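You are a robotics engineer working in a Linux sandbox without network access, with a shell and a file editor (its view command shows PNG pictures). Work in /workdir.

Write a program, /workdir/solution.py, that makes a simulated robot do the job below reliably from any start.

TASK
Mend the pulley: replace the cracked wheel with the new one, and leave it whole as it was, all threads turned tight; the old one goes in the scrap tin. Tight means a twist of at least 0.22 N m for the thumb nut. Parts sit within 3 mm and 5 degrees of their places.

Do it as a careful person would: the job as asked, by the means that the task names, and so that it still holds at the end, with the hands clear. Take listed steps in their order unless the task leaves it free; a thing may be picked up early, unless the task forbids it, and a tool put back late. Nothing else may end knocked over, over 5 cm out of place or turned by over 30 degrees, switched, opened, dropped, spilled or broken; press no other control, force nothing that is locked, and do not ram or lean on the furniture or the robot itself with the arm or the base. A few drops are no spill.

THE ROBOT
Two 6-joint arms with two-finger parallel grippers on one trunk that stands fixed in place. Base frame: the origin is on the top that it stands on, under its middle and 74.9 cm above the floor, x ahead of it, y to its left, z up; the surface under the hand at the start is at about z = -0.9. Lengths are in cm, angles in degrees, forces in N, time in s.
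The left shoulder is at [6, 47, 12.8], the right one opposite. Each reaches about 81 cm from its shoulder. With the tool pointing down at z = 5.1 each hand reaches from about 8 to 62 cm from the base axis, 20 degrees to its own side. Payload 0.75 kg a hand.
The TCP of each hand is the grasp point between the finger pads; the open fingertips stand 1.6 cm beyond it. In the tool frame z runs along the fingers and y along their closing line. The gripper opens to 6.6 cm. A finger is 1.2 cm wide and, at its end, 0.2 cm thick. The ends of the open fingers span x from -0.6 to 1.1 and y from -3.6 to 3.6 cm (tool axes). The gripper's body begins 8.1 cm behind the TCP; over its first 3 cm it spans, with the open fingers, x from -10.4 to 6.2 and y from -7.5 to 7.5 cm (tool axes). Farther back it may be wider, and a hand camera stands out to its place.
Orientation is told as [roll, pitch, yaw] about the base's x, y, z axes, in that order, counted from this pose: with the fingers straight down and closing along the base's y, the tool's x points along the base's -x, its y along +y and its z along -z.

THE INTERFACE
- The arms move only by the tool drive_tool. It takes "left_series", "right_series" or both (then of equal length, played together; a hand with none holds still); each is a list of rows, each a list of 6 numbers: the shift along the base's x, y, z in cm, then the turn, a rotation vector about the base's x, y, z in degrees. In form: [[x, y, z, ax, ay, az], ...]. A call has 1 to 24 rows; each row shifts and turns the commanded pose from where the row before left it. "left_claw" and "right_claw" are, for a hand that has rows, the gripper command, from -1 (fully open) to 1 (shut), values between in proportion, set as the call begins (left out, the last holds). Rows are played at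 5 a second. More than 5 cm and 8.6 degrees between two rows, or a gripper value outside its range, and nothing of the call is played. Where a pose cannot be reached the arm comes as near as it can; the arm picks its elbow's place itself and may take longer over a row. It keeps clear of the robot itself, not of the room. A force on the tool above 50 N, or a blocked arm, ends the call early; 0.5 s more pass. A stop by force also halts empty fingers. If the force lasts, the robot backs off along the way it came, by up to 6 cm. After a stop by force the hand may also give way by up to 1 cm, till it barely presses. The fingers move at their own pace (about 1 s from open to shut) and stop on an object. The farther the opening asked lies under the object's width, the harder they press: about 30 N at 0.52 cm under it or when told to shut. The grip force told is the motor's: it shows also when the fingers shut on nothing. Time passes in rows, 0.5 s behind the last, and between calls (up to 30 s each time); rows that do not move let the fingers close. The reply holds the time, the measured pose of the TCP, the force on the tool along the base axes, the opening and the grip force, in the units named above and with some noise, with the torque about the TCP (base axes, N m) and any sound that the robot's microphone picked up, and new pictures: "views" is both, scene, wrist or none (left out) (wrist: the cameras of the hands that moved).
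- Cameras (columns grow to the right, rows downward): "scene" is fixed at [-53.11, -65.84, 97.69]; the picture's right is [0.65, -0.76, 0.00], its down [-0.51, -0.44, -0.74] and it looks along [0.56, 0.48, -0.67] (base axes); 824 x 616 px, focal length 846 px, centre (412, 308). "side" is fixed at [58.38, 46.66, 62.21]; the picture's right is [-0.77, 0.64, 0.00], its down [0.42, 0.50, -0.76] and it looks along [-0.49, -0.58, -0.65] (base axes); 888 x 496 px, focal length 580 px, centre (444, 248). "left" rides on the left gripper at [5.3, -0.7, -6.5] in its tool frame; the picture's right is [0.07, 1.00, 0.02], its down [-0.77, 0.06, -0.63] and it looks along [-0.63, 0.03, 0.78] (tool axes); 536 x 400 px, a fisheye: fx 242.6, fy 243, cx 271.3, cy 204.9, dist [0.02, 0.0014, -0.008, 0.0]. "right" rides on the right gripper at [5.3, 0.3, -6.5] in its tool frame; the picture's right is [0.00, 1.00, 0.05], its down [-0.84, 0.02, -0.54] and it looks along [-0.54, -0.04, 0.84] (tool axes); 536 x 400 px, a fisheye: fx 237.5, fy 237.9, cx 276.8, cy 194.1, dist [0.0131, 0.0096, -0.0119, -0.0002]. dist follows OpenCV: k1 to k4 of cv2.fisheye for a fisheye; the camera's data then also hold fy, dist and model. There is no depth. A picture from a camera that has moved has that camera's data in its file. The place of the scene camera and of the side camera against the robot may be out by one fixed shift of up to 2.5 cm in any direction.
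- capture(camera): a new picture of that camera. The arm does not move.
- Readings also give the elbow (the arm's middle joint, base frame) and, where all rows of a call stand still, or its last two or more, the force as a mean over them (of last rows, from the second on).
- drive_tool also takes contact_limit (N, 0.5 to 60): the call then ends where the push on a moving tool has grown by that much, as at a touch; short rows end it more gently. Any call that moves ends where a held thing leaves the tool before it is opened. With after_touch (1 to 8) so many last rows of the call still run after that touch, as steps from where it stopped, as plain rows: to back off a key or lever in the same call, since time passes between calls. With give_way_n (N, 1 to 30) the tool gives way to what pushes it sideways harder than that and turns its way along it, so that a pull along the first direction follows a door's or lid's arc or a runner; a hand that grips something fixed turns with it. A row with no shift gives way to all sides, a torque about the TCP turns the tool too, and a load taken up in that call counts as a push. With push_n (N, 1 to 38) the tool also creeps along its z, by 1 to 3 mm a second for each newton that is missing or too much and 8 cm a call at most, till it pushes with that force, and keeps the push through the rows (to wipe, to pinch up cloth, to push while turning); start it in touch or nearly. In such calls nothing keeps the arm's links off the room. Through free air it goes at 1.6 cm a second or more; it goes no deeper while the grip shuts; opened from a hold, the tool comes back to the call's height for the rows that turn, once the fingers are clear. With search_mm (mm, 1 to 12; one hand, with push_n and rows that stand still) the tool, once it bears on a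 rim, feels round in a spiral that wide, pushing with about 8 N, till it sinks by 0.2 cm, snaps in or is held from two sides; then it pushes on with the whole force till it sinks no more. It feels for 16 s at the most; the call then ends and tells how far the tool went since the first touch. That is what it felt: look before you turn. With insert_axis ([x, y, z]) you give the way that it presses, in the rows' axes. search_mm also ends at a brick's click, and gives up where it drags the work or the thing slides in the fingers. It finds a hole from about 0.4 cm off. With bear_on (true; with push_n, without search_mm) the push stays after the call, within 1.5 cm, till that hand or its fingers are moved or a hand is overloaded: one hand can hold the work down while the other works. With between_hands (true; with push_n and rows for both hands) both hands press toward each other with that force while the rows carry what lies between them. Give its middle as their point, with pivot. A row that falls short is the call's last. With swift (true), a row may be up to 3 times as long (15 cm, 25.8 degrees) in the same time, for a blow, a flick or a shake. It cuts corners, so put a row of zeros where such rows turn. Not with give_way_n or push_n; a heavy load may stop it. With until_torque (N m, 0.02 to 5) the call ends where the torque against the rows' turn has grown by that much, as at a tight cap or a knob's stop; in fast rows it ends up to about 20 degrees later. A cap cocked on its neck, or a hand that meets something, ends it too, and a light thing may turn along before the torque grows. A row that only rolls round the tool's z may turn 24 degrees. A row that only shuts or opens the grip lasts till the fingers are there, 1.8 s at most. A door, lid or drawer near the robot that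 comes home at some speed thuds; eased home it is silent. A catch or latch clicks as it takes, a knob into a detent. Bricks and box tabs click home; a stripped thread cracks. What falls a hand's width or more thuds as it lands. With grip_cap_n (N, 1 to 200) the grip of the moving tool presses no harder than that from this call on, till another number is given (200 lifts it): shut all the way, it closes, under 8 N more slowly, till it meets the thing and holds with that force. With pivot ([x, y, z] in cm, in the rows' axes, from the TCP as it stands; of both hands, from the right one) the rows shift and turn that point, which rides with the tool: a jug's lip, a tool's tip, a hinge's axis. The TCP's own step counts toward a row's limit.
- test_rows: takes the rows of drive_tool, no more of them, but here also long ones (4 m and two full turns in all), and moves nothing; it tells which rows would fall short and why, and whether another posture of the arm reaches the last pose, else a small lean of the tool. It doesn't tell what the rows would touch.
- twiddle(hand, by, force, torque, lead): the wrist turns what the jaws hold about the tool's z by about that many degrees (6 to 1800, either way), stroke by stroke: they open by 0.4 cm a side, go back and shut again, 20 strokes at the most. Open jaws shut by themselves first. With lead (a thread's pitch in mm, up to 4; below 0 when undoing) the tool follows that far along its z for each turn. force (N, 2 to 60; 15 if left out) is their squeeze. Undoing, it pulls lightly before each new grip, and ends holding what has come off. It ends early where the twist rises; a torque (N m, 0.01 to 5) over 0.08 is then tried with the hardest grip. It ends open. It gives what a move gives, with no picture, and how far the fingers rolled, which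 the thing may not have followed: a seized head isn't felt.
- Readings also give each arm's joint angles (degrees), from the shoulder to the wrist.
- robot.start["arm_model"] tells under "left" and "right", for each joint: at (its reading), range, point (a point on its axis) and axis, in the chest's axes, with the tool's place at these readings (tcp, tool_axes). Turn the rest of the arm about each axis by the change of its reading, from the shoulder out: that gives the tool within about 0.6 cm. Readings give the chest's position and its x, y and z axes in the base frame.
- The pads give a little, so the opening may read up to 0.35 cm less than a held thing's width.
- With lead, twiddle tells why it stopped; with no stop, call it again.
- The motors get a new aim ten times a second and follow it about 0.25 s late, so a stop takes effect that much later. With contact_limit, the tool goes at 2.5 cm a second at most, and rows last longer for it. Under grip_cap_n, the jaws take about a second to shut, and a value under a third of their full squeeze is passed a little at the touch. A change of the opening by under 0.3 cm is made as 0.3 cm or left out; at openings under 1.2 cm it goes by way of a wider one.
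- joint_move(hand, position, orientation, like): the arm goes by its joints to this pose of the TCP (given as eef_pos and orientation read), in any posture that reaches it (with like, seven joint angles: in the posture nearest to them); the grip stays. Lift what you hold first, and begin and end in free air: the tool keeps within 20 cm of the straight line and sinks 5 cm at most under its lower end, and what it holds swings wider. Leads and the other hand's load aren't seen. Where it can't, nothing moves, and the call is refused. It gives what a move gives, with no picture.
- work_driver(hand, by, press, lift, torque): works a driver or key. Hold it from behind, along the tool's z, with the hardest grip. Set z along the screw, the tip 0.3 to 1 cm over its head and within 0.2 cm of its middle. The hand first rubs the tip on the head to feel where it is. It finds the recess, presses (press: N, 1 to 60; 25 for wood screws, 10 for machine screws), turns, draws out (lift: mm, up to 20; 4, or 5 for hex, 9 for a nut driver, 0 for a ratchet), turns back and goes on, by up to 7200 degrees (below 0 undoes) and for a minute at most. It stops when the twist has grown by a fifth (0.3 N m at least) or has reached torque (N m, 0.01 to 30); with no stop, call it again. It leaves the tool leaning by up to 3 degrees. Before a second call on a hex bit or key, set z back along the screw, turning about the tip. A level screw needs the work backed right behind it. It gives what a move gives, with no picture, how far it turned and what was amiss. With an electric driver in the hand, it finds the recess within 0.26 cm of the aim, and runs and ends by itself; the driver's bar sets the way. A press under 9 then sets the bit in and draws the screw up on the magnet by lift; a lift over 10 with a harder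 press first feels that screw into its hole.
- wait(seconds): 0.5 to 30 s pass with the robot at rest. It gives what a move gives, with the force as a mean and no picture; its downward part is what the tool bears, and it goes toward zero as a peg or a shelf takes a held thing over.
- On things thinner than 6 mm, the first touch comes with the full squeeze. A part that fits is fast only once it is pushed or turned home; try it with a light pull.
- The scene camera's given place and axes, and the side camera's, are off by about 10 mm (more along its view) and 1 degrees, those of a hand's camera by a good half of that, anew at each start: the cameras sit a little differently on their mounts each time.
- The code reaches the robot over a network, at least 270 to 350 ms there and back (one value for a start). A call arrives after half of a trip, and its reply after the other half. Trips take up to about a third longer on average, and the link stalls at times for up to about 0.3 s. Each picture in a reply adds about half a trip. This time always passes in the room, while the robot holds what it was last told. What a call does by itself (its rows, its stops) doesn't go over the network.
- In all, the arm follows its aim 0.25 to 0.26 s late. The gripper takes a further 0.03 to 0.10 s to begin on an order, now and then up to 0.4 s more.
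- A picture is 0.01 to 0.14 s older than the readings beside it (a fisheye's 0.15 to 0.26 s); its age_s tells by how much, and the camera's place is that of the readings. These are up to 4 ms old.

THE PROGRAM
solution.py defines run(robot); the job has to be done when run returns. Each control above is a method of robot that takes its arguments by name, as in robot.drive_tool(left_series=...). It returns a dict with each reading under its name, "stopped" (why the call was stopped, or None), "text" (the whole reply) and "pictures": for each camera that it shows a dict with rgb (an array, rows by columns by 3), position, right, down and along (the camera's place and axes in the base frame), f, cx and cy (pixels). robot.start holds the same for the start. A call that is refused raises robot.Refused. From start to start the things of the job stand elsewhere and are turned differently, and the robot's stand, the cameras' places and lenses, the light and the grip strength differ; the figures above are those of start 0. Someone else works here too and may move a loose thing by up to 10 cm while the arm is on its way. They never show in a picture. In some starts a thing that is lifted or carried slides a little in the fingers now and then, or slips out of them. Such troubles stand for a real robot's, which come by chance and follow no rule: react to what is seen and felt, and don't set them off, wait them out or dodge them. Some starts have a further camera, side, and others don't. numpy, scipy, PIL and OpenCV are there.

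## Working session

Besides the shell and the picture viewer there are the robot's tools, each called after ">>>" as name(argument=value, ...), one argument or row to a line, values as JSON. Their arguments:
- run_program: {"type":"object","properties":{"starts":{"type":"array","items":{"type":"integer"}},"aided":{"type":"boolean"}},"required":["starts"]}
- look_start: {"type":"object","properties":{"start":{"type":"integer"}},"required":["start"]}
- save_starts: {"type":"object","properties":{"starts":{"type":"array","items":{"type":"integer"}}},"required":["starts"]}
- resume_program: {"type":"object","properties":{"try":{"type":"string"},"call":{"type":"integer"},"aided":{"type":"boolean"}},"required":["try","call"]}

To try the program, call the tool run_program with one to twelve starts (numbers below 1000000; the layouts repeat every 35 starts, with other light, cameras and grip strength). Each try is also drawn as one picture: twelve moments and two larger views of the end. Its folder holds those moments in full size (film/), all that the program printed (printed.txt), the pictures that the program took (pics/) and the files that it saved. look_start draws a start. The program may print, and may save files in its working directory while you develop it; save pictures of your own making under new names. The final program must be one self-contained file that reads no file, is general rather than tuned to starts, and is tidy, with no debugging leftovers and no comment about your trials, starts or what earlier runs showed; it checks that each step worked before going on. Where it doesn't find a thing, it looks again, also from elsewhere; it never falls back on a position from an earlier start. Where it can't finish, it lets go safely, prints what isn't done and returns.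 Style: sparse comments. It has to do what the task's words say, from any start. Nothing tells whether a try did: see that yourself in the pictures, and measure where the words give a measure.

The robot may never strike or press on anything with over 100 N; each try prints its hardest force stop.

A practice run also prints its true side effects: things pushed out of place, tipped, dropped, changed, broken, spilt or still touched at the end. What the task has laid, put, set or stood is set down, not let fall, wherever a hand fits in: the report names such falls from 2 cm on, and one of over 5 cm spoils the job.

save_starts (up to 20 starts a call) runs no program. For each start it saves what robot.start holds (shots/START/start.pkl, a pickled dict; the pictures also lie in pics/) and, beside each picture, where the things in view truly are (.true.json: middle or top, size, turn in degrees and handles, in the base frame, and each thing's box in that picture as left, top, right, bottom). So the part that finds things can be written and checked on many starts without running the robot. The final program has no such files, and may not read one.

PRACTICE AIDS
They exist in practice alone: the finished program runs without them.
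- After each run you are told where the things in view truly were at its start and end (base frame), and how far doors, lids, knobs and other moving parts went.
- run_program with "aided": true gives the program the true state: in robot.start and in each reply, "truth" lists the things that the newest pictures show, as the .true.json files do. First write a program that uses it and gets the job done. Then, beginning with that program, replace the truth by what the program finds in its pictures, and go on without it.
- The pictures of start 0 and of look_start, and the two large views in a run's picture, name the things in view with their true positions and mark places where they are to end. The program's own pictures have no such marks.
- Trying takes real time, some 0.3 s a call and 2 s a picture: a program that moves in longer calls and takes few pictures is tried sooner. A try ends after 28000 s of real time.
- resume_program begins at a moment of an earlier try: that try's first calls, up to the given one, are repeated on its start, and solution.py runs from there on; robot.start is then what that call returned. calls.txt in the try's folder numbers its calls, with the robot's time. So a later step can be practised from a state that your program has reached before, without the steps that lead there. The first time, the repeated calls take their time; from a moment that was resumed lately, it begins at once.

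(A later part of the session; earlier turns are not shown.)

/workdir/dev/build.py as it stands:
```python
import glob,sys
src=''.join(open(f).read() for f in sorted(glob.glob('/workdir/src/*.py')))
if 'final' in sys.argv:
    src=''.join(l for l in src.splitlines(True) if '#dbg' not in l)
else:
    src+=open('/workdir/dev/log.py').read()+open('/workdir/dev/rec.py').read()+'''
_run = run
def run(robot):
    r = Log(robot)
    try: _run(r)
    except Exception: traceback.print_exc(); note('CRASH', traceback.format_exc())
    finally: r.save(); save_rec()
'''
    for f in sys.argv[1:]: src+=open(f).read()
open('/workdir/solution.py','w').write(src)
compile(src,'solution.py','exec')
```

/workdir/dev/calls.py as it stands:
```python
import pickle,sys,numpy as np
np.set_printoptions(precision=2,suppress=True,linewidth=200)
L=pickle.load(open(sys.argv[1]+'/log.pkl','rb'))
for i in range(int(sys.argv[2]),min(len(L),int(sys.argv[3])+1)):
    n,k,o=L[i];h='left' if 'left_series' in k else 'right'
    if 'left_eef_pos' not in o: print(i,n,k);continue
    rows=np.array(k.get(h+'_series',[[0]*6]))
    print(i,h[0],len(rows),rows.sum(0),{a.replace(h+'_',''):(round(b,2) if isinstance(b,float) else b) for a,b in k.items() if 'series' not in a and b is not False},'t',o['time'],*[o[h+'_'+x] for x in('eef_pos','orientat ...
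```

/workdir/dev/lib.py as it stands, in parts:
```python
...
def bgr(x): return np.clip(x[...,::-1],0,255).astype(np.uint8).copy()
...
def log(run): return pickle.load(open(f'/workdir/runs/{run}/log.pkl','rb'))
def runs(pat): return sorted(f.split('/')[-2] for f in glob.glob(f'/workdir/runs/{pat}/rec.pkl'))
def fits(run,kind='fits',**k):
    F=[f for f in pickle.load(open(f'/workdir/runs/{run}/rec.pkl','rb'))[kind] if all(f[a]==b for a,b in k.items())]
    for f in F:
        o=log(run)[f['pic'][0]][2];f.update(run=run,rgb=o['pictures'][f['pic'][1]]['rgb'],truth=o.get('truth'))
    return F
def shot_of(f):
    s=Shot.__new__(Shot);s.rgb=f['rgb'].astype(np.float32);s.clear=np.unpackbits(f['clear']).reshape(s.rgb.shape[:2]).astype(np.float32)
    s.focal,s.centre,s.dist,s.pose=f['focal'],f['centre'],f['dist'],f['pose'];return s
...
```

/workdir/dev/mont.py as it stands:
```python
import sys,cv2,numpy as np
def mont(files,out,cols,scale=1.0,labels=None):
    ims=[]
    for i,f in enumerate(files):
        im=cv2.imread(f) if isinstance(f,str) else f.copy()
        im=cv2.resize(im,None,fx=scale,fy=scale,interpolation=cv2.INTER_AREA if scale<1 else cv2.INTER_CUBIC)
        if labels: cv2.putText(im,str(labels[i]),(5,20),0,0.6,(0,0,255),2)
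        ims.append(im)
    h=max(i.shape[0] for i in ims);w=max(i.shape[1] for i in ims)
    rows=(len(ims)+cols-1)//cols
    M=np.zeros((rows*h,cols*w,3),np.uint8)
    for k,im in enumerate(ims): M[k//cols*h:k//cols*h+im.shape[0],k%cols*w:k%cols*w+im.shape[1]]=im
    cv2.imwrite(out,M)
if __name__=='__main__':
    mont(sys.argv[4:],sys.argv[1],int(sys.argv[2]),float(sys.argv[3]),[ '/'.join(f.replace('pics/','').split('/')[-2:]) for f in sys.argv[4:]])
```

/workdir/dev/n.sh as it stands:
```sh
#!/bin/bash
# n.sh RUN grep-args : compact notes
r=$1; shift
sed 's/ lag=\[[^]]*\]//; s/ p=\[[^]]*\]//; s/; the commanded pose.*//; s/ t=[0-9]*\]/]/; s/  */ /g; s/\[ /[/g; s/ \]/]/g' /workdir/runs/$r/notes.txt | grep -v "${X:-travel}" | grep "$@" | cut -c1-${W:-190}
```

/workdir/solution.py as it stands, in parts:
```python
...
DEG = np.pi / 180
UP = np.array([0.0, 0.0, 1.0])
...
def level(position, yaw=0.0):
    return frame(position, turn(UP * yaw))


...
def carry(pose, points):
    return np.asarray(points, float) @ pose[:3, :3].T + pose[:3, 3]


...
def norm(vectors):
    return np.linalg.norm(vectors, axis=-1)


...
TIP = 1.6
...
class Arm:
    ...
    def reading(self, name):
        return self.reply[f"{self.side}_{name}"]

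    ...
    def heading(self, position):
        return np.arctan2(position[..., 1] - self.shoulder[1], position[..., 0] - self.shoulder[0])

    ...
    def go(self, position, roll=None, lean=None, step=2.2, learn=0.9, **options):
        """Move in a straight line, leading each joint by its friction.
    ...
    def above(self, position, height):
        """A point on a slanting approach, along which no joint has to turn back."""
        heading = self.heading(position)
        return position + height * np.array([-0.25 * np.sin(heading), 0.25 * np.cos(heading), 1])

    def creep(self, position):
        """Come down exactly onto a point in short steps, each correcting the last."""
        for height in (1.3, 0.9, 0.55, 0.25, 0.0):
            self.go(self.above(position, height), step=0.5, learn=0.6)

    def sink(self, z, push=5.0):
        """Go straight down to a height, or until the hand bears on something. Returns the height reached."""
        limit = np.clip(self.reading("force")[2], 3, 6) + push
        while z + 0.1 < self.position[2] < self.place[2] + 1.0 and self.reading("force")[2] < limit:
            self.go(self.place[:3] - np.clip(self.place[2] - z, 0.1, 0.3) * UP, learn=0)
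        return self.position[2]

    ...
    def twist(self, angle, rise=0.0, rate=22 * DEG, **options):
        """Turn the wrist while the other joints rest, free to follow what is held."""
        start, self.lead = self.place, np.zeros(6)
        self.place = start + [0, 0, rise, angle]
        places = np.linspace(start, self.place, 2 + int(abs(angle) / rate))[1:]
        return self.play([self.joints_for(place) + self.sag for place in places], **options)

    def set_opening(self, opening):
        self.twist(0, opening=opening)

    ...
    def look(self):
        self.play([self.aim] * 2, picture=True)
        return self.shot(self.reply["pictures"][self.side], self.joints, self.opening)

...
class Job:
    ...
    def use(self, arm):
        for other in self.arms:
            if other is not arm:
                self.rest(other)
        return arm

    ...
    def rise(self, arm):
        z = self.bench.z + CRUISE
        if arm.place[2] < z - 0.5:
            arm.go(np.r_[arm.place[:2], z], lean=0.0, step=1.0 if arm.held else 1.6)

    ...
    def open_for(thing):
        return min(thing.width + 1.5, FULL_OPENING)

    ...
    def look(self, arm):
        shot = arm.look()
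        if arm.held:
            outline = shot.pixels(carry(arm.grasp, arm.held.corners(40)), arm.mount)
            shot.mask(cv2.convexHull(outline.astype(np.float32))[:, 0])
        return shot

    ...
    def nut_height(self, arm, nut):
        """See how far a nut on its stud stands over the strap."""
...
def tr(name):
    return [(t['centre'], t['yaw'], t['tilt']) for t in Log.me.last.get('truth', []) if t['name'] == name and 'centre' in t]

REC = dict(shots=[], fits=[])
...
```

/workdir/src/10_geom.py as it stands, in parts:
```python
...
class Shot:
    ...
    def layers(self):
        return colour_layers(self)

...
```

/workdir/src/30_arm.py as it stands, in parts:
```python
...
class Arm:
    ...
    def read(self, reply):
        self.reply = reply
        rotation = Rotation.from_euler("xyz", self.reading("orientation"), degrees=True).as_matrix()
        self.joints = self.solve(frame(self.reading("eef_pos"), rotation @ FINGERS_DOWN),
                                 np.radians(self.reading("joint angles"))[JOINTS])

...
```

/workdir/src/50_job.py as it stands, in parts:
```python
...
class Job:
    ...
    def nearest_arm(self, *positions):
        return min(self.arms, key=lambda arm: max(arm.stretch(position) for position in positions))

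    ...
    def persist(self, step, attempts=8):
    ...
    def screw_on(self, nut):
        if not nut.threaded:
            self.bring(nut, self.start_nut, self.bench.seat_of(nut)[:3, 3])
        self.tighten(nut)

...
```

```bash
cd /workdir && W=110 dev/n.sh 017_start12 "^\[\(4[4-9][0-9]\|5[0-2][0-9]\)\]" ; python dev/calls.py runs/017_start12 414 421 | cut -c1-170
```

```text
[442] shut_on_nut [-0.04 0.06 -0.07] roll=162.0 F=[-1.3, 2.3, -0.3] Tz=-0.08 w=2.74 g=32.9 
[443] turn_nut -4.00 [-0.04 0.06 -0.07] roll=158.5 F=[0.0, -3.6, -0.3] Tz=0.1 w=2.74 g=32.9 [([28.2, 2.7, 0.1]
[444] turn_nut -320.00 [-0.04 -0. -0.03] roll=-161.6 F=[-1.1, -4.8, 1.8] Tz=0.06 w=2.69 g=32.8 [([28.2, 2.7, 0
[447] shut_on_nut [-0.06 -0.11 -0.3] roll=161.8 F=[1.6, -6.5, 0.1] Tz=-0.01 w=2.69 g=33.1 
[448] turn_nut -4.00 [-0.07 -0.11 -0.3] roll=158.7 F=[-0.5, -4.6, -0.5] Tz=0.11 w=2.69 g=32.9 [([28.2, 2.7, 0.
[451] STOPPED stopped in row 8 (left hand): the torque grew by the amount asked
[451] turn_nut -320.00 [0.22 0.02 -0.2] roll=-110.2 F=[0.6, 2.8, 0.7] Tz=-0.25 w=2.69 g=33.0 ['stopped in row 
[452] turn_nut -2.00 [0.24 0.04 -0.22] roll=-110.7 F=[2.5, -7.3, 0.7] Tz=0.27 w=2.69 g=32.9 [([28.2, 2.7, 0.1]
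[453] turn_nut -2.00 [0.28 0.04 -0.22] roll=-112.7 F=[0.8, -3.9, 0.4] Tz=0.4 w=2.69 g=33.0 [([28.2, 2.7, 0.1],
[454] turn_nut -2.00 [0.32 -0.02 -0.22] roll=-114.7 F=[2.2, -3.3, -0.2] Tz=0.32 w=2.69 g=33.0 [([28.2, 2.7, 0.
[455] turn_nut -2.00 [0.36 -0.05 -0.22] roll=-116.8 F=[1.9, -5.7, -0.5] Tz=0.17 w=2.65 g=33.6 [([28.2, 2.7, 0.
[456] turn_nut -2.00 [0.42 -0.06 -0.23] roll=-119.3 F=[2.4, -2.1, 0.6] Tz=0.15 w=2.64 g=32.9 [([28.2, 2.7, 0.1
[457] turn_nut -2.00 [0.45 -0.09 -0.23] roll=-120.8 F=[2.8, -4.7, 1.0] Tz=0.25 w=2.62 g=33.3 [([28.2, 2.7, 0.1
[458] turn_nut -2.00 [0.49 -0.13 -0.24] roll=-123.1 F=[4.1, -3.7, -0.7] Tz=0.22 w=2.6 g=33.1 [([28.2, 2.7, 0.1
[459] turn_nut -2.00 [0.52 -0.17 -0.24] roll=-124.9 F=[2.7, -5.5, -0.1] Tz=0.25 w=2.58 g=32.9 [([28.2, 2.7, 0.
[460] turn_nut -2.00 [0.56 -0.2 -0.23] roll=-126.5 F=[3.0, -7.2, -0.2] Tz=0.41 w=2.58 g=33.1 [([28.2, 2.7, 0.1
[461] turn_nut -2.00 [0.6 -0.24 -0.22] roll=-128.8 F=[2.4, -2.3, -3.5] Tz=0.43 w=2.57 g=33.1 [([28.2, 2.7, 0.1
[462] turn_nut -2.00 [0.61 -0.27 -0.2] roll=-130.7 F=[2.7, -5.7, 0.5] Tz=0.34 w=2.55 g=33.2 [([28.2, 2.7, 0.1]
[463] turn_nut -2.00 [0.66 -0.32 -0.15] roll=-132.6 F=[4.2, -7.4, -0.2] Tz=0.37 w=2.5 g=33.2 [([28.2, 2.7, 0.1
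[464] turn_nut -2.00 [0.84 -0.52 -0.] roll=-135.4 F=[4.2, -7.4, -10.5] Tz=0.12 w=2.23 g=33.1 [([28.2, 2.7, 0.1
[464] TROUBLE the fingers came off the nut
[466] stroke_range [-162. 162.] 1.74
[469] bearings 0.95 [-0. 0.01 -0. 0.03 -0.02 -0.]
[469] nut_height 0.98 [-0. 0. 0.05] [([28.2, 2.7, 0.1], -65.0, 0), ([14.7, 5.3, 6.4], -138.0, 0)]
[481] shut_on_nut [-0.06 -0.27 -0.02] roll=161.9 F=[0.4, -3.0, -0.4] Tz=0.18 w=2.69 g=32.8 
[482] turn_nut -4.00 [-0.07 -0.3 -0.02] roll=158.5 F=[-1.2, -2.6, 0.3] Tz=0.35 w=2.69 g=32.8 [([28.2, 2.7, 0.1
[483] turn_nut -2.00 [-0.08 -0.31 -0.02] roll=156.8 F=[-2.6, -1.3, 0.4] Tz=0.41 w=2.69 g=33.4 [([28.2, 2.7, 0.
[484] turn_nut -2.00 [-0.16 -0.34 0.] roll=154.1 F=[-0.8, -2.0, 0.8] Tz=0.12 w=2.65 g=33.4 [([28.2, 2.7, 0.1],
[485] turn_nut -2.00 [-0.19 -0.37 0.01] roll=152.4 F=[-0.6, -0.2, 0.4] Tz=0.09 w=2.64 g=33.0 [([28.2, 2.7, 0.1
[486] turn_nut -2.00 [-0.19 -0.41 -0.] roll=150.3 F=[-0.7, -2.2, -1.1] Tz=0.13 w=2.6 g=33.1 [([28.2, 2.7, 0.1]
[487] turn_nut -2.00 [-0.24 -0.45 0.01] roll=148.4 F=[-3.2, 3.6, -1.5] Tz=0.15 w=2.58 g=32.8 [([28.2, 2.7, 0.1
[488] turn_nut -2.00 [-0.27 -0.49 0.02] roll=146.5 F=[-0.2, -5.9, -0.4] Tz=0.18 w=2.55 g=33.3 [([28.2, 2.7, 0.
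[489] turn_nut -2.00 [-0.3 -0.52 0.03] roll=144.7 F=[-2.1, -1.0, -2.4] Tz=0.29 w=2.53 g=33.0 [([28.2, 2.7, 0.1
[490] turn_nut -2.00 [-0.35 -0.58 0.05] roll=142.4 F=[-2.7, 2.9, -2.4] Tz=0.34 w=2.53 g=32.5 [([28.2, 2.7, 0.1
[491] turn_nut -2.00 [-0.38 -0.6 0.05] roll=141.1 F=[-2.9, -1.7, 0.1] Tz=0.42 w=2.53 g=33.0 [([28.2, 2.7, 0.1]
[492] turn_nut -2.00 [-0.74 -1.1 0.35] roll=138.4 F=[-2.3, -13.0, -10.7] Tz=0.05 w=1.63 g=17.1 [([28.2, 2.7, 0
[492] TROUBLE the fingers came off the nut
[494] stroke_range [-162. 162.] 1.74
[497] bearings 0.94 [-0.03 -0.01 0.04 0.02 -0.06 0.02]
[497] nut_height 1.00 [-0.01 0. 0.04] [([28.2, 2.7, 0.1], -65.0, 0), ([14.7, 5.3, 6.4], -139.0, 0)]
[509] shut_on_nut [-0.08 -0.06 -0.04] roll=162.0 F=[-1.0, 5.2, 0.7] Tz=0.15 w=2.69 g=32.9 
[510] turn_nut -4.00 [-0.09 -0.11 -0.04] roll=158.9 F=[-0.8, -1.0, 0.1] Tz=0.46 w=2.69 g=32.7 [([28.2, 2.7, 0.
[511] turn_nut -2.00 [-0.1 -0.1 -0.04] roll=157.0 F=[-1.9, 1.5, 0.0] Tz=0.51 w=2.7 g=33.0 [([28.2, 2.7, 0.1], 
[511] twists [0.36] [0.46]
[515] bearings 0.92 [-0.01 0.02 -0.02 0. 0.01 -0.04]
[515] nut_height 0.98 [-0.01 -0. 0.06] [([28.2, 2.7, 0.1], -65.0, 0), ([14.7, 5.3, 6.4], -139.0, 0)]
[515] STEP screw the second nut tight
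[515] best_yaw thumb nut [28.1 2.39 1.44 0.07] 2.92
[518] recognise thumb nut 1.00 1.00 [28.26 2.36 -0.62] [28.18 2.45 -0.59] 0.00
[520] close_on thumb nut [1. 0.67] [28.18 2.45 -0.59] [-0.12 0.06 0.04 -0. -0. 0.]
414 l 1 [-0.  0. -0. -0.  0. -0.] {'claw': -0.32} t 694.2 [15.02, 5.58, 8.55] [-1.6, -0.7, 123.8] [1.0, -1.0, -0.5] [0.05, -0.01, 0.06] 4.32 0.0
415 l 15 [ -0.     0.    -0.    -2.26  -4.65 323.96] {'swift': True} t 698.0 [15.12, 5.48, 8.17] [0.1, -1.5, 87.3] [2.9, -6.4, -1.9] [-0.08, 0.05, -0.06] 4.32 0.0
416 l 1 [ 0. -0.  0.  0. -0.  0.] {'claw': 1.0} t 699.8 [15.07, 5.46, 8.17] [0.1, -1.4, 87.7] [1.5, -9.7, 0.1] [0.11, 0.04, 0.02] 2.74 32.7
417 l 1 [-0.    0.   -0.    0.03  0.06 -4.  ] {} t 700.8 [15.04, 5.46, 8.15] [0.2, -1.3, 84.0] [1.3, -10.3, -0.1] [0.07, 0.03, 0.09] 2.74 32.6
418 l 17 [   0.     -0.     -0.11    2.23    4.6  -319.96] {'until_torque': 0.17, 'swift': True} t 705.1 [15.16, 5.43, 8.12] [-1.6, -0.9, 124.3] [1.9, -8.9, 0.1] [0.11, -
419 l 1 [ 0.  0. -0. -0.  0. -0.] {'claw': -0.32} t 706.5 [15.17, 5.51, 8.07] [-1.6, -0.9, 123.9] [2.1, -8.2, -1.9] [0.02, -0.07, 0.05] 4.3 0.0
420 l 15 [ -0.     0.    -0.    -2.25  -4.65 323.96] {'swift': True} t 710.5 [15.18, 5.47, 8.04] [0.1, -1.4, 87.5] [1.9, -6.2, -2.0] [-0.01, 0.0, -0.07] 4.3 0.0
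421 l 1 [-0. -0.  0.  0. -0. -0.] {'claw': 1.0} t 711.9 [15.05, 5.46, 8.06] [0.3, -1.5, 87.6] [1.5, -5.9, 0.3] [0.04, 0.04, 0.01] 2.75 33.1
```

```bash
cd /workdir && cat > /tmp/a.py <<'E'
exec(open('/workdir/dev/lib.py').read())
ims=[];lab=[]
for f in fits('017_start11','shots'):
    if f['pic'][0] in (212,):
        s=shot_of(f);ims.append(bgr(s.rgb*(0.6+0.4*s.clear[...,None])));lab.append(f['pic'][0])
        ims.append(bgr(np.dstack([s.layers[n]*127+128 for n in('steel','table','glint')])));lab.append('r=steel g=table b=glint')
mont(ims,'/tmp/m.png',2,labels=lab)
E
python /tmp/a.py; for r in runs/017_*; do grep "recognise.* scrap tin" $r/notes.txt | head -3 | cut -d' ' -f3-7 | tr '\n' ';'; echo; done
```

```text
recognise scrap tin 0.97 0.71;not recognised scrap tin [np.float64(0.4384672939777374)];not recognised scrap tin [np.float64(0.3804261386394501)];
recognise scrap tin 0.74 0.86;recognise scrap tin 0.73 1.00;recognise scrap tin 0.80 1.00;
recognise scrap tin 0.70 0.99;recognise scrap tin 0.73 0.76;recognise scrap tin 0.65 0.76;
recognise scrap tin 0.71 0.81;recognise scrap tin 0.79 0.79;recognise scrap tin 0.68 0.80;
recognise scrap tin 0.91 0.79;recognise scrap tin 0.73 0.79;recognise scrap tin 0.74 0.79;
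recognise scrap tin 0.73 0.69;recognise scrap tin 0.46 0.96;recognise scrap tin 0.49 0.96;
recognise scrap tin 0.70 0.68;recognise scrap tin 0.64 0.56;recognise scrap tin 0.65 0.70;
recognise scrap tin 0.57 0.99;recognise scrap tin 0.58 0.54;recognise scrap tin 0.61 0.54;
```

View /tmp/m.png

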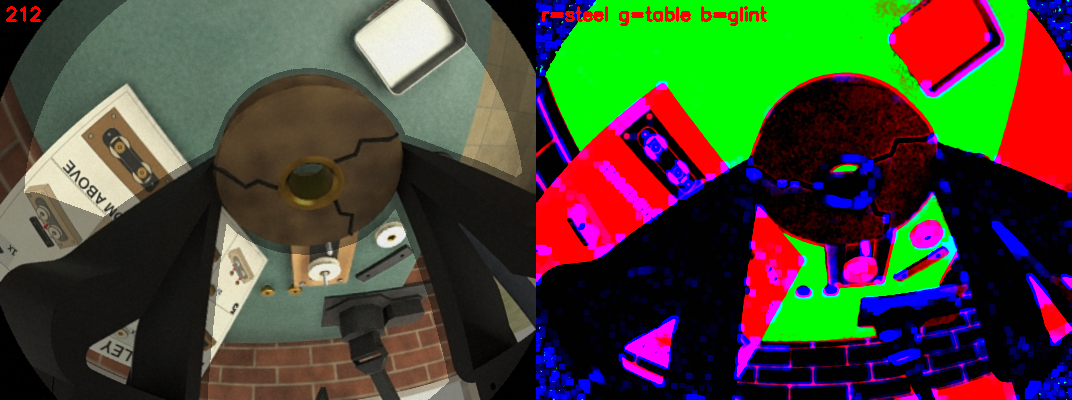

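```bash
cd /workdir && grep " twists " runs/01[347]_*/notes.txt | sed 's/runs.//; s/.notes.txt:\[[0-9]* t=[0-9]*\] twists//; s/  */ /g'; W=100 dev/n.sh 017_start12 -B7 twists | tail -8; python - <<'E'
exec(open('/workdir/dev/lib.py').read())
L=log('017_start12');one=[];two=[]
for n,k,o in L[30:200]:
    if 'left_series' in k:
        R=np.array(k['left_series']);(two if len(R)>1 and not R.any() else one).append(o['right_wrist_torque']+o['right_force'])
print(len(one),np.std(one,0),len(two),np.std(two,0))
E
```

```text
013_start3 [0.32 0.32 0.36] [0.09 0.05 0.13 0.14 0.11 0.17 0.17 0.13 0.15 0.12 0.14 0.15 0.09 0.09 0.11 0.16 0.07 0.16 0.08 0.15 0.11 0.11 0.17 0.19 0.13 0.1 0.08 0.07 0.12 0.11 0.1 0.15 0.14 0.1 0.1 0.09]
013_start3 [0.45] [0.46]
014_start0 [0.3 0.34 0.5 ] [0.16 0.1 0.1 0.06 0.15 0.11 0.11]
014_start0 [0.12 0.46] [0.13 0.14 0.14 0.09 0.13 0.03 0.08]
014_start1 [0.3 0.43] [0.05 0.12 0.1 ]
014_start1 [0.34 0.32 0.44] [0.14 0.1 ]
014_start2 [0.3 0.59] [0.07 0.09 0.12 0.13 0.15]
014_start2 [0.5] [0.09 0.1 0.08 0.14 0.13]
014_start5 [0.31 0.52] [0.2 0.12 0.1 0.12 0.15 0.14]
014_start5 [0.46] [0.15 0.15 0.11 0.15 0.14 0.12]
014_start6 [0.24 0.32 0.33 0.33 0.45] [0.13 0.14 0.07 0.16 0.09 0.13 0.15 0.32]
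014_start6 [ 0.31 0.35 0.3 0.29 0.24 0.18 0.17 0.11 -0.02 0.11 0.19 0.34 0.31 0.39] [0.14 0.14 0.13 0.18 0.15 0.13 0.13 0.42]
014_start7 [0.3 0.4] [0.08 0.13 0.08 0.1 0.09 0.11]
014_start7 [0.34 0.4 ] [0.12 0.09 0.14 0.11 0.1 0.11]
014_start8 [0.43] [0.06 0.09 0.12 0.11 0.11]
014_start8 [0.49] [0.11 0.11 0.09 0.12 0.1 ]
017_start12 [0.36] [0.46]
017_start12 [0.36] [0.12 0.08 0.01 0.09 0.12]
017_start13 [0.31 0.41] [0.13 0.11 0.14 0.14 0.12 0.12 0.12]
017_start13 [ 0.29 0.28 0.27 0.27 0.17 0.2 0.13 0.06 0.02 -0.08 0.05 0.12 0.26 0.32] [0.05 0.17 0.17 0.15 0.15 0.15 0.14]
017_start14 [0.41] [0.12 0.11 0.09 0.12 0.1 ]
017_start14 [0.5] [0.1 0.07 0.09 0.1 0.1 ]
017_start15 [0.44] [0.15 0.08 0.11 0.1 0.13 0.12 0.12]
017_start15 [0.03 0.43] [0.11 0.13 0.14 0.16 0.12 0.15 0.14]
017_start20 [0.19 0.29 0.37] [0.07 0.12 0.09 0.12 0.1 0.12]
017_start20 [0.27 0.28 0.29 0.28 0.12 0.23 0.29 0.27 0.43] [0.16 0.13 0.18]
017_start24 [0.22 0.32 0.47] [0.11 0.13 0.12 0.09 0.13 0.14]
017_start24 [0.22 0.54] [0.1 0.17 0.19 0.17 0.16 0.09]
017_start9 [0.53] [0.59]
017_start9 [0.49] [0.06 0.11 0.09 0.05 0.04 0.11]
[580] turn_nut -4.00 [-0.09 -0.07 -0.32] roll=158.6 F=[2.4, -3.8, 0.0] Tz=0.09 w=2.75 g=32.7 [([13.8
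[581] turn_nut -320.00 [-0.08 -0.05 -0.29] roll=-161.0 F=[0.6, 2.8, -0.1] Tz=0.05 w=2.75 g=33.2 [([1
[584] shut_on_nut [-0.08 -0.13 -0.33] roll=162.1 F=[0.7, -5.2, 0.5] Tz=-0.08 w=2.7 g=32.9 
[585] turn_nut -4.00 [-0.09 -0.13 -0.32] roll=158.7 F=[0.6, -3.5, 0.1] Tz=0.12 w=2.7 g=32.9 [([13.8,
[588] STOPPED stopped in row 7 (left hand): the torque grew by the amount asked
[588] turn_nut -320.00 [-0.08 -0.01 -0.3] roll=-108.7 F=[-0.3, -1.5, 0.2] Tz=-0.27 w=2.69 g=33.4 ['s
[589] turn_nut -2.00 [-0.08 -0.01 -0.3] roll=-109.3 F=[1.2, -5.5, 3.1] Tz=0.45 w=2.69 g=33.1 [([13.8
[589] twists [0.36] [0.12 0.08 0.01 0.09 0.12]
159 [0.03 0.06 0.03 1.91 0.57 2.01] 11 [0.02 0.02 0.02 0.34 0.51 0.32]
```

```bash
cd /workdir && cat dev/replay.py; cat dev/e3.py | head -50; tail -3 runs/017_start13/calls.txt | cut -c1-100; W=100 dev/n.sh 017_start13 -A4 twists | tail -5
```

```text
"""replay RUN...: reruns the run's own solution.py on its log and stores RUN/rec.pkl (for runs that did not record it)"""
import sys,pickle,numpy as np,os
class Fake:
    class Refused(Exception): pass
    def __init__(s,L): s.L=L;s.start=L[0][2];s.i=0
    def __getattr__(s,n):
        def g(**k):
            s.i+=1
            if s.i>=min(len(s.L),int(os.environ.get("N",9999))): raise SystemExit
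            return s.L[s.i][2]
        return g
def replay(run):
    G={'__name__':'sol'};exec(compile(open(run+'/solution.py').read()+open('/workdir/dev/rec.py').read(),'solution.py','exec'),G)
    try: G['_run'](G['Log'](Fake(pickle.load(open(run+'/log.pkl','rb')))))
    except SystemExit: pass
    G['save_rec'](run+'/rec.pkl');print(run,len(G['REC']['shots']))
if __name__=='__main__':
    from multiprocessing import Pool
    Pool(2,maxtasksperchild=1).map(replay,sys.argv[1:],1)

def run(robot):
    r=Log(robot)
    try:
        x=X(r);a=x.a
        def spin(deg,rate=22,**k):
            n=int(np.ceil(abs(deg)/rate));up=np.linalg.solve(a.forward(a.joints)[1],[0,0,1,0,0,0])
            return a.play([a.aim+(up*deg/360*.125*k.get('hold',0)+np.eye(6)[5]*a.sign*deg*DEG)*(i+1)/n for i in range(n)])
        for k in(0,1):
            p=x.at(STUDS[k],6.6+.55)+TIP*UP
            a.go(np.r_[a.position[:2],p[2]+4]);a.go(p+4*UP,-10*DEG,opening=4.8);x.fix(BOARD_RIMS+NUTR)
            for rep in range(4):
                g=p+np.r_[np.random.randn(2)*.3,2.5];a.go(a.above(g,2.2));E=[]
                for h in(1.3,.9,.55,.25,0):
                    a.creep(g,[h]);E.append((a.position-a.above(g,h))@turn(UP*a.heading(p)))
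                a.go(g-.3*UP,learn=0);E.append((a.position-g+.3*UP)@turn(UP*a.heading(p)))
                note('creep',*E,a.pose[:2,2]/DEG)
            a.creep(p+1.3*UP,(.55,.25,0));a.go(p,step=.5);note('down',p,st(a))
            a.relax(opening=0);note('grip',st(a),tr('thumb nut'))
            if k==0:
                for j in range(4):spin(1);note('loosen',st(a),tr('thumb nut'))
            spin(160);note('loose',st(a),tr('thumb nut'))
            if k==0:
                spin(-130);note('back',st(a),tr('thumb nut'))
                for j in range(32):spin(-3 if j<24 else -6);note('tight',st(a),tr('thumb nut'))
            else:
                spin(-300);note('fast',st(a),tr('thumb nut'))
                for j in range(3):a.play([a.aim]*3);note('still',st(a),tr('thumb nut'))
            a.play([a.aim],opening=4.8);a.relax();note('open',st(a),tr('thumb nut'));a.go(a.position+4*UP)
    except Exception: traceback.print_exc()
    finally: r.save()
639 1202.5 s drive_tool
640 1203.7 s drive_tool
641 1207.6 s drive_tool
[534] best_yaw thumb nut [12.64 25.48 1.32 -0.03] 3.28
--
[636] twists [0.29 0.28 0.27 0.27 0.17 0.2 0.13 0.06 0.02 -0.08 0.05 0.12 0.26 0.32] [0.05 0.17 0.17
[640] bearings 0.96 [0.01 -0.03 0.04 0.08 0.02 -0.01]
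[640] nut_height 1.00 [-0.01 0. 0.03] [([14.9, 11.8, 6.6], 41.0, 0), ([14.2, 3.0, 6.6], -105.0, 0)]
```

```bash
cd /workdir && cat > dev/resume.py <<'E'
"""resume.py RUN N EXTRA.py: builds a solution.py that restores the job's state after call N and runs experiment(job)"""
import sys,pickle,types,zlib,base64,subprocess,numpy as np
run,N=sys.argv[1],int(sys.argv[2]);L=pickle.load(open(f'/workdir/runs/{run}/log.pkl','rb'))
class Fake:
    class Refused(Exception): pass
    start=L[0][2];i=0
    def __getattr__(s,n):
        def g(**k):
            s.i+=1
            if s.i>N: raise SystemExit
            return L[s.i][2]
        return g
M=types.ModuleType('sol');sys.modules['sol']=M;G=M.__dict__
exec(compile(open(f'/workdir/runs/{run}/solution.py').read(),'solution.py','exec'),G)
try: G['_run'](G['Log'](Fake()))
except SystemExit: pass
job=G['REC']['job'];job.robot=None
for a in job.arms: a.robot=a.reply=None
job.bench.open_air=job.bench.open_air.round(1).astype(np.float32)
blob=base64.b64encode(zlib.compress(pickle.dumps(job),9)).decode()
open('/tmp/state.py','w').write(f'''
def _run(robot):
    import zlib,base64,io
    class U(pickle.Unpickler):
        def find_class(s,m,n): return globals()[n] if m=='sol' else super().find_class(m,n)
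    job=U(io.BytesIO(zlib.decompress(base64.b64decode({blob!r})))).load();job.robot=robot;REC['job']=job
    for a in job.arms: a.robot=robot;a.read(robot.start);a.place=np.r_[a.position,a.roll]
    experiment(job)
''')
subprocess.run(['python','/workdir/dev/build.py','/tmp/state.py',*sys.argv[3:]]);print(len(blob))
E
cat > dev/e6.py <<'E'
def experiment(job):
    arm=job.use(job.arms[0])
    for nut,offs in ((job.nuts[1],(0.0,0.3,0.3)),(job.nuts[0],(0.3,0.0,0.45))):
      for off,roll in zip(offs,(0,30*DEG,-35*DEG)):
        arm.set_opening(job.open_for(nut));job.nut_height(arm,nut)
        position=carry(level(nut.position,arm.heading(nut.position)+roll),[off,0,TIP+nut.tips])
        arm.go(arm.above(position+1.2*UP,1.9),roll);arm.creep(position+1.2*UP);arm.sink(position[2]);arm.look();arm.set_opening(0);R=[]
        for i in range(14):
            arm.twist(-2*DEG);y=min(tr('thumb nut'),key=lambda t:norm(t[0][:2]-nut.position[:2]))[1]
            R.append([arm.reading('wrist_torque')[2],y,arm.opening,norm(arm.position[:2]-position[:2])])
            if R[-1][0]>0.75 or R[-1][2]<R[0][2]-0.12: break
        print(off);print(np.array(R).T)
        arm.set_opening(job.open_for(nut));job.rise(arm)
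E
time python dev/resume.py 017_start13 641 dev/e6.py
```

```text
The pulley is mended.
291032
real	0m27.554s
user	0m27.391s
sys	0m0.212s
```

>>> resume_program(
  try="017_start13",
  call=641,
  aided=true,
)

```text
start 13: the program ran to its end; ended at 1455 s after 187 calls; force stops 0; side effects: none; picture: runs/018_start13/film.png
truly, at the start (base frame, cm): wheel middle [-0.4, -21.9, 0.0], turned 170.0 degrees; wheel middle [14.2, 3.0, 3.9], turned -95.0 degrees; pulley strap middle [14.5, 7.4, 5.4], turned -95.0 degrees; thumb nut middle [14.9, 11.8, 6.6], turned -95.0 degrees; thumb nut middle [14.2, 3.0, 6.6], turned -95.0 degrees; cracked wheel middle [14.9, 11.8, 3.9], turned -95.0 degrees; scrap tin top [12.0, -20.8, -0.3], turned -86.0 degrees; leaflet middle [41.3, 1.9, 12.6], turned -87.0 degrees; scrap tin middle [12.0, -20.8, 0.7], turned -86.0 degrees
truly, at the end (base frame, cm): wheel middle [14.9, 11.8, 3.9], turned -102.0 degrees; wheel middle [14.2, 3.0, 3.9], turned -95.0 degrees; pulley strap middle [14.5, 7.4, 5.4], turned -95.0 degrees; thumb nut middle [14.9, 11.8, 6.6], turned 37.0 degrees; thumb nut middle [14.2, 3.0, 6.6], turned -118.0 degrees; cracked wheel middle [11.9, -20.6, 0.4], turned -156.0 degrees; scrap tin top [12.0, -20.8, -0.3], turned -86.0 degrees; scrap tin middle [12.0, -20.8, 0.7], turned -86.0 degrees; leaflet middle [41.3, 1.9, 12.6], turned -87.0 degrees
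0.0
[[ 0.36  0.36  0.26  0.26  0.24  0.18  0.06  0.25  0.29  0.4   0.38  0.45  0.49  0.47]
 [41.   41.   41.   41.   41.   41.   41.   41.   41.   41.   41.   40.   40.   40.  ]
 [ 2.88  2.88  2.88  2.88  2.87  2.85  2.81  2.81  2.8   2.8   2.81  2.81  2.82  2.83]
 [ 0.01  0.02  0.02  0.02  0.02  0.02  0.05  0.05  0.08  0.1   0.13  0.18  0.22  0.25]]
0.3
[[ 0.38  0.39  0.34  0.3   0.21  0.2   0.17  0.11  0.14  0.19  0.52  0.51  0.58  0.6 ]
 [40.   40.   40.   39.   39.   39.   39.   39.   39.   39.   39.   39.   39.   38.  ]
 [ 2.88  2.88  2.88  2.88  2.88  2.86  2.85  2.83  2.82  2.8   2.8   2.81  2.82  2.83]
 [ 0.15  0.19  0.15  0.1   0.15  0.11  0.15  0.12  0.15  0.17  0.18  0.22  0.27  0.3 ]]
0.3
[[ 0.24  0.31  0.27  0.22  0.18  0.15  0.14  0.31  0.45  0.5   0.56  0.6   0.48  0.51]
 [38.   38.   38.   38.   38.   38.   38.   38.   38.   38.   38.   37.   37.   37.  ]
 [ 2.88  2.88  2.88  2.87  2.85  2.83  2.82  2.81  2.8   2.81  2.82  2.82  2.84  2.85]
 [ 0.1   0.14  0.16  0.18  0.18  0.19  0.19  0.22  0.26  0.3   0.32  0.37  0.42  0.45]]
0.3
[[   0.25    0.18    0.14    0.13    0.23    0.25    0.28    0.2     0.42    0.41    0.45    0.51    0.57    0.46]
 [-106.   -106.   -106.   -106.   -106.   -106.   -108.   -109.   -110.   -112.   -113.   -114.   -115.   -115.  ]
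 [   2.87    2.86    2.85    2.83    2.82    2.82    2.81    2.81    2.81    2.82    2.82    2.82    2.83    2.85]
 [   0.11    0.07    0.03    0.04    0.02    0.02    0.04    0.03    0.03    0.03    0.05    0.06    0.08    0.1 ]]
0.0
[[   0.47    0.38    0.43    0.36    0.36    0.26    0.26    0.16    0.07    0.09    0.25    0.29    0.55    0.6 ]
 [-116.   -116.   -116.   -116.   -116.   -116.   -116.   -116.   -116.   -116.   -116.   -116.   -116.   -117.  ]
 [   2.87    2.88    2.88    2.88    2.88    2.88    2.87    2.85    2.84    2.82    2.8     2.8     2.81    2.82]
 [   0.07    0.07    0.07    0.07    0.08    0.06    0.06    0.06    0.07    0.05    0.06    0.06    0.06    0.08]]
0.45
[[   0.44    0.34    0.31    0.28    0.22    0.14    0.15    0.23    0.36    0.44    0.54    0.55    0.53    0.47]
 [-117.   -117.   -117.   -117.   -117.   -117.   -117.   -117.   -117.   -117.   -117.   -118.   -118.   -118.  ]
 [   2.88    2.88    2.88    2.87    2.86    2.85    2.82    2.81    2.8     2.8     2.81    2.82    2.84    2.85]
 [   0.05    0.05    0.07    0.09    0.1     0.17    0.21    0.22    0.23    0.23    0.25    0.28    0.33    0.37]]
```

```bash
cd /workdir && cat > dev/tight.py <<'E'
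exec(open('/workdir/dev/lib.py').read())
import re
for r in runs(sys.argv[1]):
    L=log(r)
    for l in open(f'/workdir/runs/{r}/notes.txt'):
        if ' twists ' in l:
            c=int(l[1:].split()[0]);h='left' if 'left_series' in L[c][1] else 'right';p=np.array(L[c][2][h+'_eef_pos'][:2])
            def yaw(i):
                T=[t for t in L[i][2].get('truth',[]) if t['name']=='thumb nut' and norm(t['centre'][:2]-p)<2];return int(T[0]['yaw']) if T else None
            a=max(c-9,max(i for i in range(c+1) if 'until_torque' in L[i][1]))
            print(r[9:],c,'first',yaw(0),' '.join(f"{L[i][2][h+'_wrist_torque'][2]}@{yaw(i)}" for i in range(a,c+3)),'w',L[c][2][h+'_gripper_width'],'end',next(yaw(i) for i in range(len(L)-1,0,-1) if yaw(i) is not None))
E
python dev/tight.py '01[47]_*'
```

```text
0 606 first -97 -0.41@140 0.41@140 0.45@138 0.61@136 0.07@136 0.0@136 w 3.04 end 136
0 698 first -97 -0.4@106 0.25@106 0.59@105 0.07@105 0.03@105 w 3.04 end 105
1 572 first -90 -0.38@104 0.4@104 0.53@104 0.11@104 0.09@104 w 2.63 end 104
1 678 first -90 -0.37@-40 -0.04@-40 -0.04@-40 -0.09@-40 0.46@-40 0.44@-42 0.56@-44 0.11@-44 -0.04@-44 w 2.63 end -44
2 774 first -84 -0.55@7 0.42@8 0.71@7 0.13@6 0.12@6 w 3.07 end 6
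2 856 first -84 -0.64@29 0.6@30 0.06@30 0.09@30 w 3.1 end 30
5 655 first -85 -0.4@-23 0.44@-23 0.65@-24 0.15@-24 0.05@-24 w 2.95 end -24
5 740 first -85 -0.38@-57 0.61@-58 0.15@-58 0.07@-58 w 2.95 end -58
6 678 first -94 0.22@160 0.09@160 -0.04@160 -0.17@160 0.32@158 0.38@157 0.45@156 0.46@155 0.46@154 0.59@153 0.12@153 0.01@153 w 2.7 end 153
6 788 first -94 0.38@-130 0.32@-131 0.31@-131 0.25@-131 0.12@-131 0.25@-131 0.33@-131 0.48@-131 0.45@-131 0.53@-132 0.11@-132 0.1@-132 w 2.73 end -132
7 626 first -84 -0.2@-7 0.39@-7 0.49@-7 0.13@-8 -0.1@-8 w 2.82 end -8
7 753 first -84 -0.19@-111 0.45@-111 0.51@-112 0.13@-112 0.1@-112 w 2.82 end -112
8 435 first -84 -0.45@3 0.54@3 0.13@3 0.04@3 w 3.02 end 3
8 531 first -84 -0.4@13 0.6@13 0.1@13 0.06@13 w 2.94 end 13
12 511 first -84 0.06@-139 0.07@-139 -0.06@-139 -0.06@-139 -0.07@-139 -0.08@-139 -0.05@-139 0.15@-139 0.46@-139 0.51@-139 0.13@-139 0.02@-139 w 2.7 end -139
12 589 first -84 -0.27@-18 0.45@-18 0.07@-18 0.07@-18 w 2.69 end -18
13 530 first -95 -0.2@-104 0.43@-104 0.53@-105 0.09@-105 0.06@-105 w 2.81 end -105
13 636 first -95 0.32@42 0.35@42 0.28@42 0.21@42 0.17@42 0.07@42 0.2@42 0.27@42 0.41@41 0.47@41 0.09@41 0.1@41 w 2.82 end 41
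14 505 first -91 -0.45@-116 0.52@-116 0.04@-116 -0.04@-116 w 2.93 end -116
14 585 first -91 -0.51@-114 0.6@-114 0.08@-115 0.09@-115 w 2.93 end -115
15 433 first -85 -0.42@-134 0.56@-134 0.05@-134 0.05@-134 w 2.94 end -134
15 526 first -85 -0.49@86 0.17@86 0.57@85 0.13@85 -0.02@85 w 2.94 end 85
20 452 first 84 -0.49@-6 0.3@-6 0.4@-6 0.48@-6 0.01@-6 0.1@-6 w 2.66 end -6
20 574 first 84 -0.49@-13 0.42@-13 0.43@-14 0.44@-14 0.43@-14 0.27@-14 0.38@-14 0.44@-14 0.42@-14 0.58@-15 0.12@-15 0.02@-15 w 2.63 end -15
24 589 first 84 -0.43@168 0.35@168 0.44@168 0.6@167 0.03@167 -0.04@167 w 3.04 end 168
24 679 first 84 -0.13@-161 0.37@-161 0.69@-161 0.09@-161 0.12@-161 w 3.07 end -161
9 528 first -88 0.09@-74 0.1@-74 0.03@-74 0.07@-74 0.07@-74 0.09@-74 0.06@-74 0.08@-74 0.59@-77 0.68@-79 0.09@-79 -0.05@-79 w 2.64 end -79
9 615 first -88 -0.45@-108 -0.02@-108 -0.07@-108 -0.06@-108 0.56@-108 0.1@-108 0.07@-108 w 2.64 end -108
```

```bash
cd /workdir && python dev/calls.py runs/017_start13 524 532 | cut -c1-230; cat > dev/e6.py <<'E'
def probe(job,nut,off,roll,top=0.75,n=14):
        arm=job.use(job.nearest_arm(nut.position))
        arm.set_opening(job.open_for(nut));job.nut_height(arm,nut)
        position=carry(level(nut.position,arm.heading(nut.position)+roll),[off,0,TIP+nut.tips])
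        arm.go(arm.above(position+1.2*UP,1.9),roll);arm.creep(position+1.2*UP);arm.sink(position[2]);arm.look();arm.set_opening(0);R=[]
        for i in range(n):
            arm.twist(-2*DEG);y=min(tr('thumb nut'),key=lambda t:norm(t[0][:2]-nut.position[:2]))[1]
            R.append([arm.reading('wrist_torque')[2],y,arm.opening,norm(arm.position[:2]-position[:2])])
            if R[-1][0]>top or R[-1][2]<R[0][2]-0.12: break
        print(job.nuts.index(nut),off,' '.join(f'{r[0]}@{r[1]:.0f}/{r[2]}' for r in R))
        arm.set_opening(job.open_for(nut));job.rise(arm)
def experiment(job):
    probe(job,job.nuts[0],0.3,0,0.55)
    probe(job,job.nuts[0],0.0,40*DEG,0.55)
    for i in range(8): job.robot.wait(seconds=30)
    probe(job,job.nuts[0],0.3,0,0.55)
    job.persist(lambda:job.screw_on(job.nuts[1]))
    probe(job,job.nuts[0],0.3,0,0.55)
    probe(job,job.nuts[1],0.3,0,0.55)
    probe(job,job.nuts[0],0.3,0,0.55)
E
python dev/resume.py 017_start13 534 dev/e6.py
```

```text
524 l 15 [  0.     0.    -0.    -9.35   6.22 323.81] {'swift': True} t 979.8 [14.09, 3.03, 7.53] [-1.0, -0.8, 79.8] [1.9, -5.2, -1.7] [0.04, 0.04, -0.06] 4.48 0.1
525 l 1 [ 0.  0.  0.  0. -0. -0.] {'claw': 1.0} t 981.3 [14.19, 3.0, 7.53] [-1.3, -0.8, 80.4] [0.2, 0.7, -0.1] [-0.15, -0.11, -0.04] 2.84 32.7
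526 l 1 [ 0.   -0.   -0.    0.12 -0.08 -4.  ] {} t 982.4 [14.2, 3.03, 7.53] [-1.3, -0.9, 77.3] [0.6, 0.0, -0.3] [-0.14, 0.05, 0.12] 2.83 32.9
527 l 24 [   0.     -0.     -0.04    3.41   -2.27 -118.08] {'until_torque': 0.17} t 988.1 [14.28, 2.86, 7.53] [1.1, -1.0, -40.8] [0.5, -2.0, -3.9] [-0.06, -0.03, 0.12] 2.81 33.2
528 l 24 [  -0.     -0.     -0.04    3.41   -2.27 -118.09] {'until_torque': 0.17} t 991.6 [14.18, 2.94, 7.52] [1.3, 0.5, -93.9] [-0.1, 0.6, 0.4] [0.12, 0.01, -0.2] 2.81 32.8 stopped in row 12 (left hand): the torque grew by the am
529 l 1 [-0.27 -0.12  0.39 -1.46 -0.33 -2.08] {} t 992.8 [14.18, 2.95, 7.52] [1.4, 0.1, -94.1] [1.8, -7.1, 2.0] [0.25, 0.06, 0.43] 2.81 33.5
530 l 1 [-0.   -0.   -0.    0.06 -0.04 -2.  ] {} t 993.9 [14.17, 2.94, 7.52] [1.4, 0.0, -95.6] [0.7, -6.3, 1.5] [0.23, 0.08, 0.53] 2.81 32.7
531 l 1 [ 0. -0. -0. -0. -0. -0.] {'claw': -0.35} t 995.4 [14.17, 2.78, 7.5] [1.5, -0.4, -96.7] [2.3, -7.4, -0.9] [0.12, -0.04, 0.09] 4.41 0.0
532 l 5 [ 0.04 -0.07  6.36 -0.93 -0.23  0.25] {} t 997.2 [14.11, 2.81, 13.19] [1.6, -0.7, -96.7] [0.1, 0.7, -5.1] [-0.05, -0.11, 0.06] 4.41 0.0
291116
```

>>> resume_program(
  try="017_start13",
  call=534,
  aided=true,
)

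```text
start 13: the program ran to its end; ended at 1684 s after 286 calls; force stops 0; side effects: none; picture: runs/019_start13/film.png
truly, at the start (base frame, cm): wheel middle [-0.4, -21.9, 0.0], turned 170.0 degrees; wheel middle [14.2, 3.0, 3.9], turned -95.0 degrees; pulley strap middle [14.5, 7.4, 5.4], turned -95.0 degrees; thumb nut middle [14.9, 11.8, 6.6], turned -95.0 degrees; thumb nut middle [14.2, 3.0, 6.6], turned -95.0 degrees; cracked wheel middle [14.9, 11.8, 3.9], turned -95.0 degrees; scrap tin top [12.0, -20.8, -0.3], turned -86.0 degrees; leaflet middle [41.3, 1.9, 12.6], turned -87.0 degrees; scrap tin middle [12.0, -20.8, 0.7], turned -86.0 degrees
truly, at the end (base frame, cm): wheel middle [14.9, 11.8, 3.9], turned -102.0 degrees; wheel middle [14.2, 3.0, 3.9], turned -95.0 degrees; pulley strap middle [14.5, 7.4, 5.4], turned -95.0 degrees; thumb nut middle [14.9, 11.8, 6.6], turned 40.0 degrees; thumb nut middle [14.2, 3.0, 6.6], turned -117.0 degrees; cracked wheel middle [11.9, -20.6, 0.4], turned -156.0 degrees; scrap tin top [12.0, -20.8, -0.3], turned -86.0 degrees; leaflet middle [41.3, 1.9, 12.6], turned -87.0 degrees; scrap tin middle [12.0, -20.8, 0.7], turned -86.0 degrees
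0 0.3 0.28@-105/2.87 0.14@-105/2.86 0.16@-105/2.84 0.16@-105/2.82 0.21@-105/2.81 0.39@-105/2.8 0.46@-105/2.81 0.56@-106/2.81
0 0.0 0.38@-106/2.85 0.34@-106/2.86 0.41@-106/2.86 0.15@-106/2.84 0.22@-106/2.82 0.28@-106/2.8 0.31@-106/2.79 0.36@-106/2.77 0.45@-106/2.76 0.43@-107/2.77 0.57@-107/2.77
0 0.3 0.3@-107/2.88 0.24@-107/2.87 0.2@-107/2.86 0.17@-107/2.84 0.12@-107/2.83 0.22@-107/2.82 0.36@-107/2.8 0.48@-107/2.81 0.59@-107/2.81
0 0.3 0.31@-108/2.88 0.3@-108/2.87 0.29@-108/2.86 0.18@-108/2.85 0.1@-108/2.83 0.19@-108/2.82 0.28@-108/2.82 0.35@-109/2.81 0.41@-110/2.81 0.41@-111/2.82 0.46@-113/2.82 0.53@-114/2.82 0.49@-114/2.84 0.52@-115/2.84
1 0.3 0.39@40/2.88 0.35@40/2.88 0.28@40/2.88 0.27@40/2.88 0.28@40/2.87 0.2@40/2.86 0.1@40/2.84 0.08@40/2.82 0.23@40/2.82 0.32@40/2.82 0.35@40/2.82 0.61@40/2.82
0 0.3 0.42@-115/2.87 0.39@-116/2.88 0.35@-116/2.88 0.32@-116/2.88 0.27@-116/2.88 0.21@-116/2.87 0.26@-116/2.87 0.19@-116/2.85 0.1@-116/2.83 0.16@-116/2.82 0.28@-116/2.82 0.34@-116/2.81 0.43@-116/2.82 0.5@-116/2.83
```

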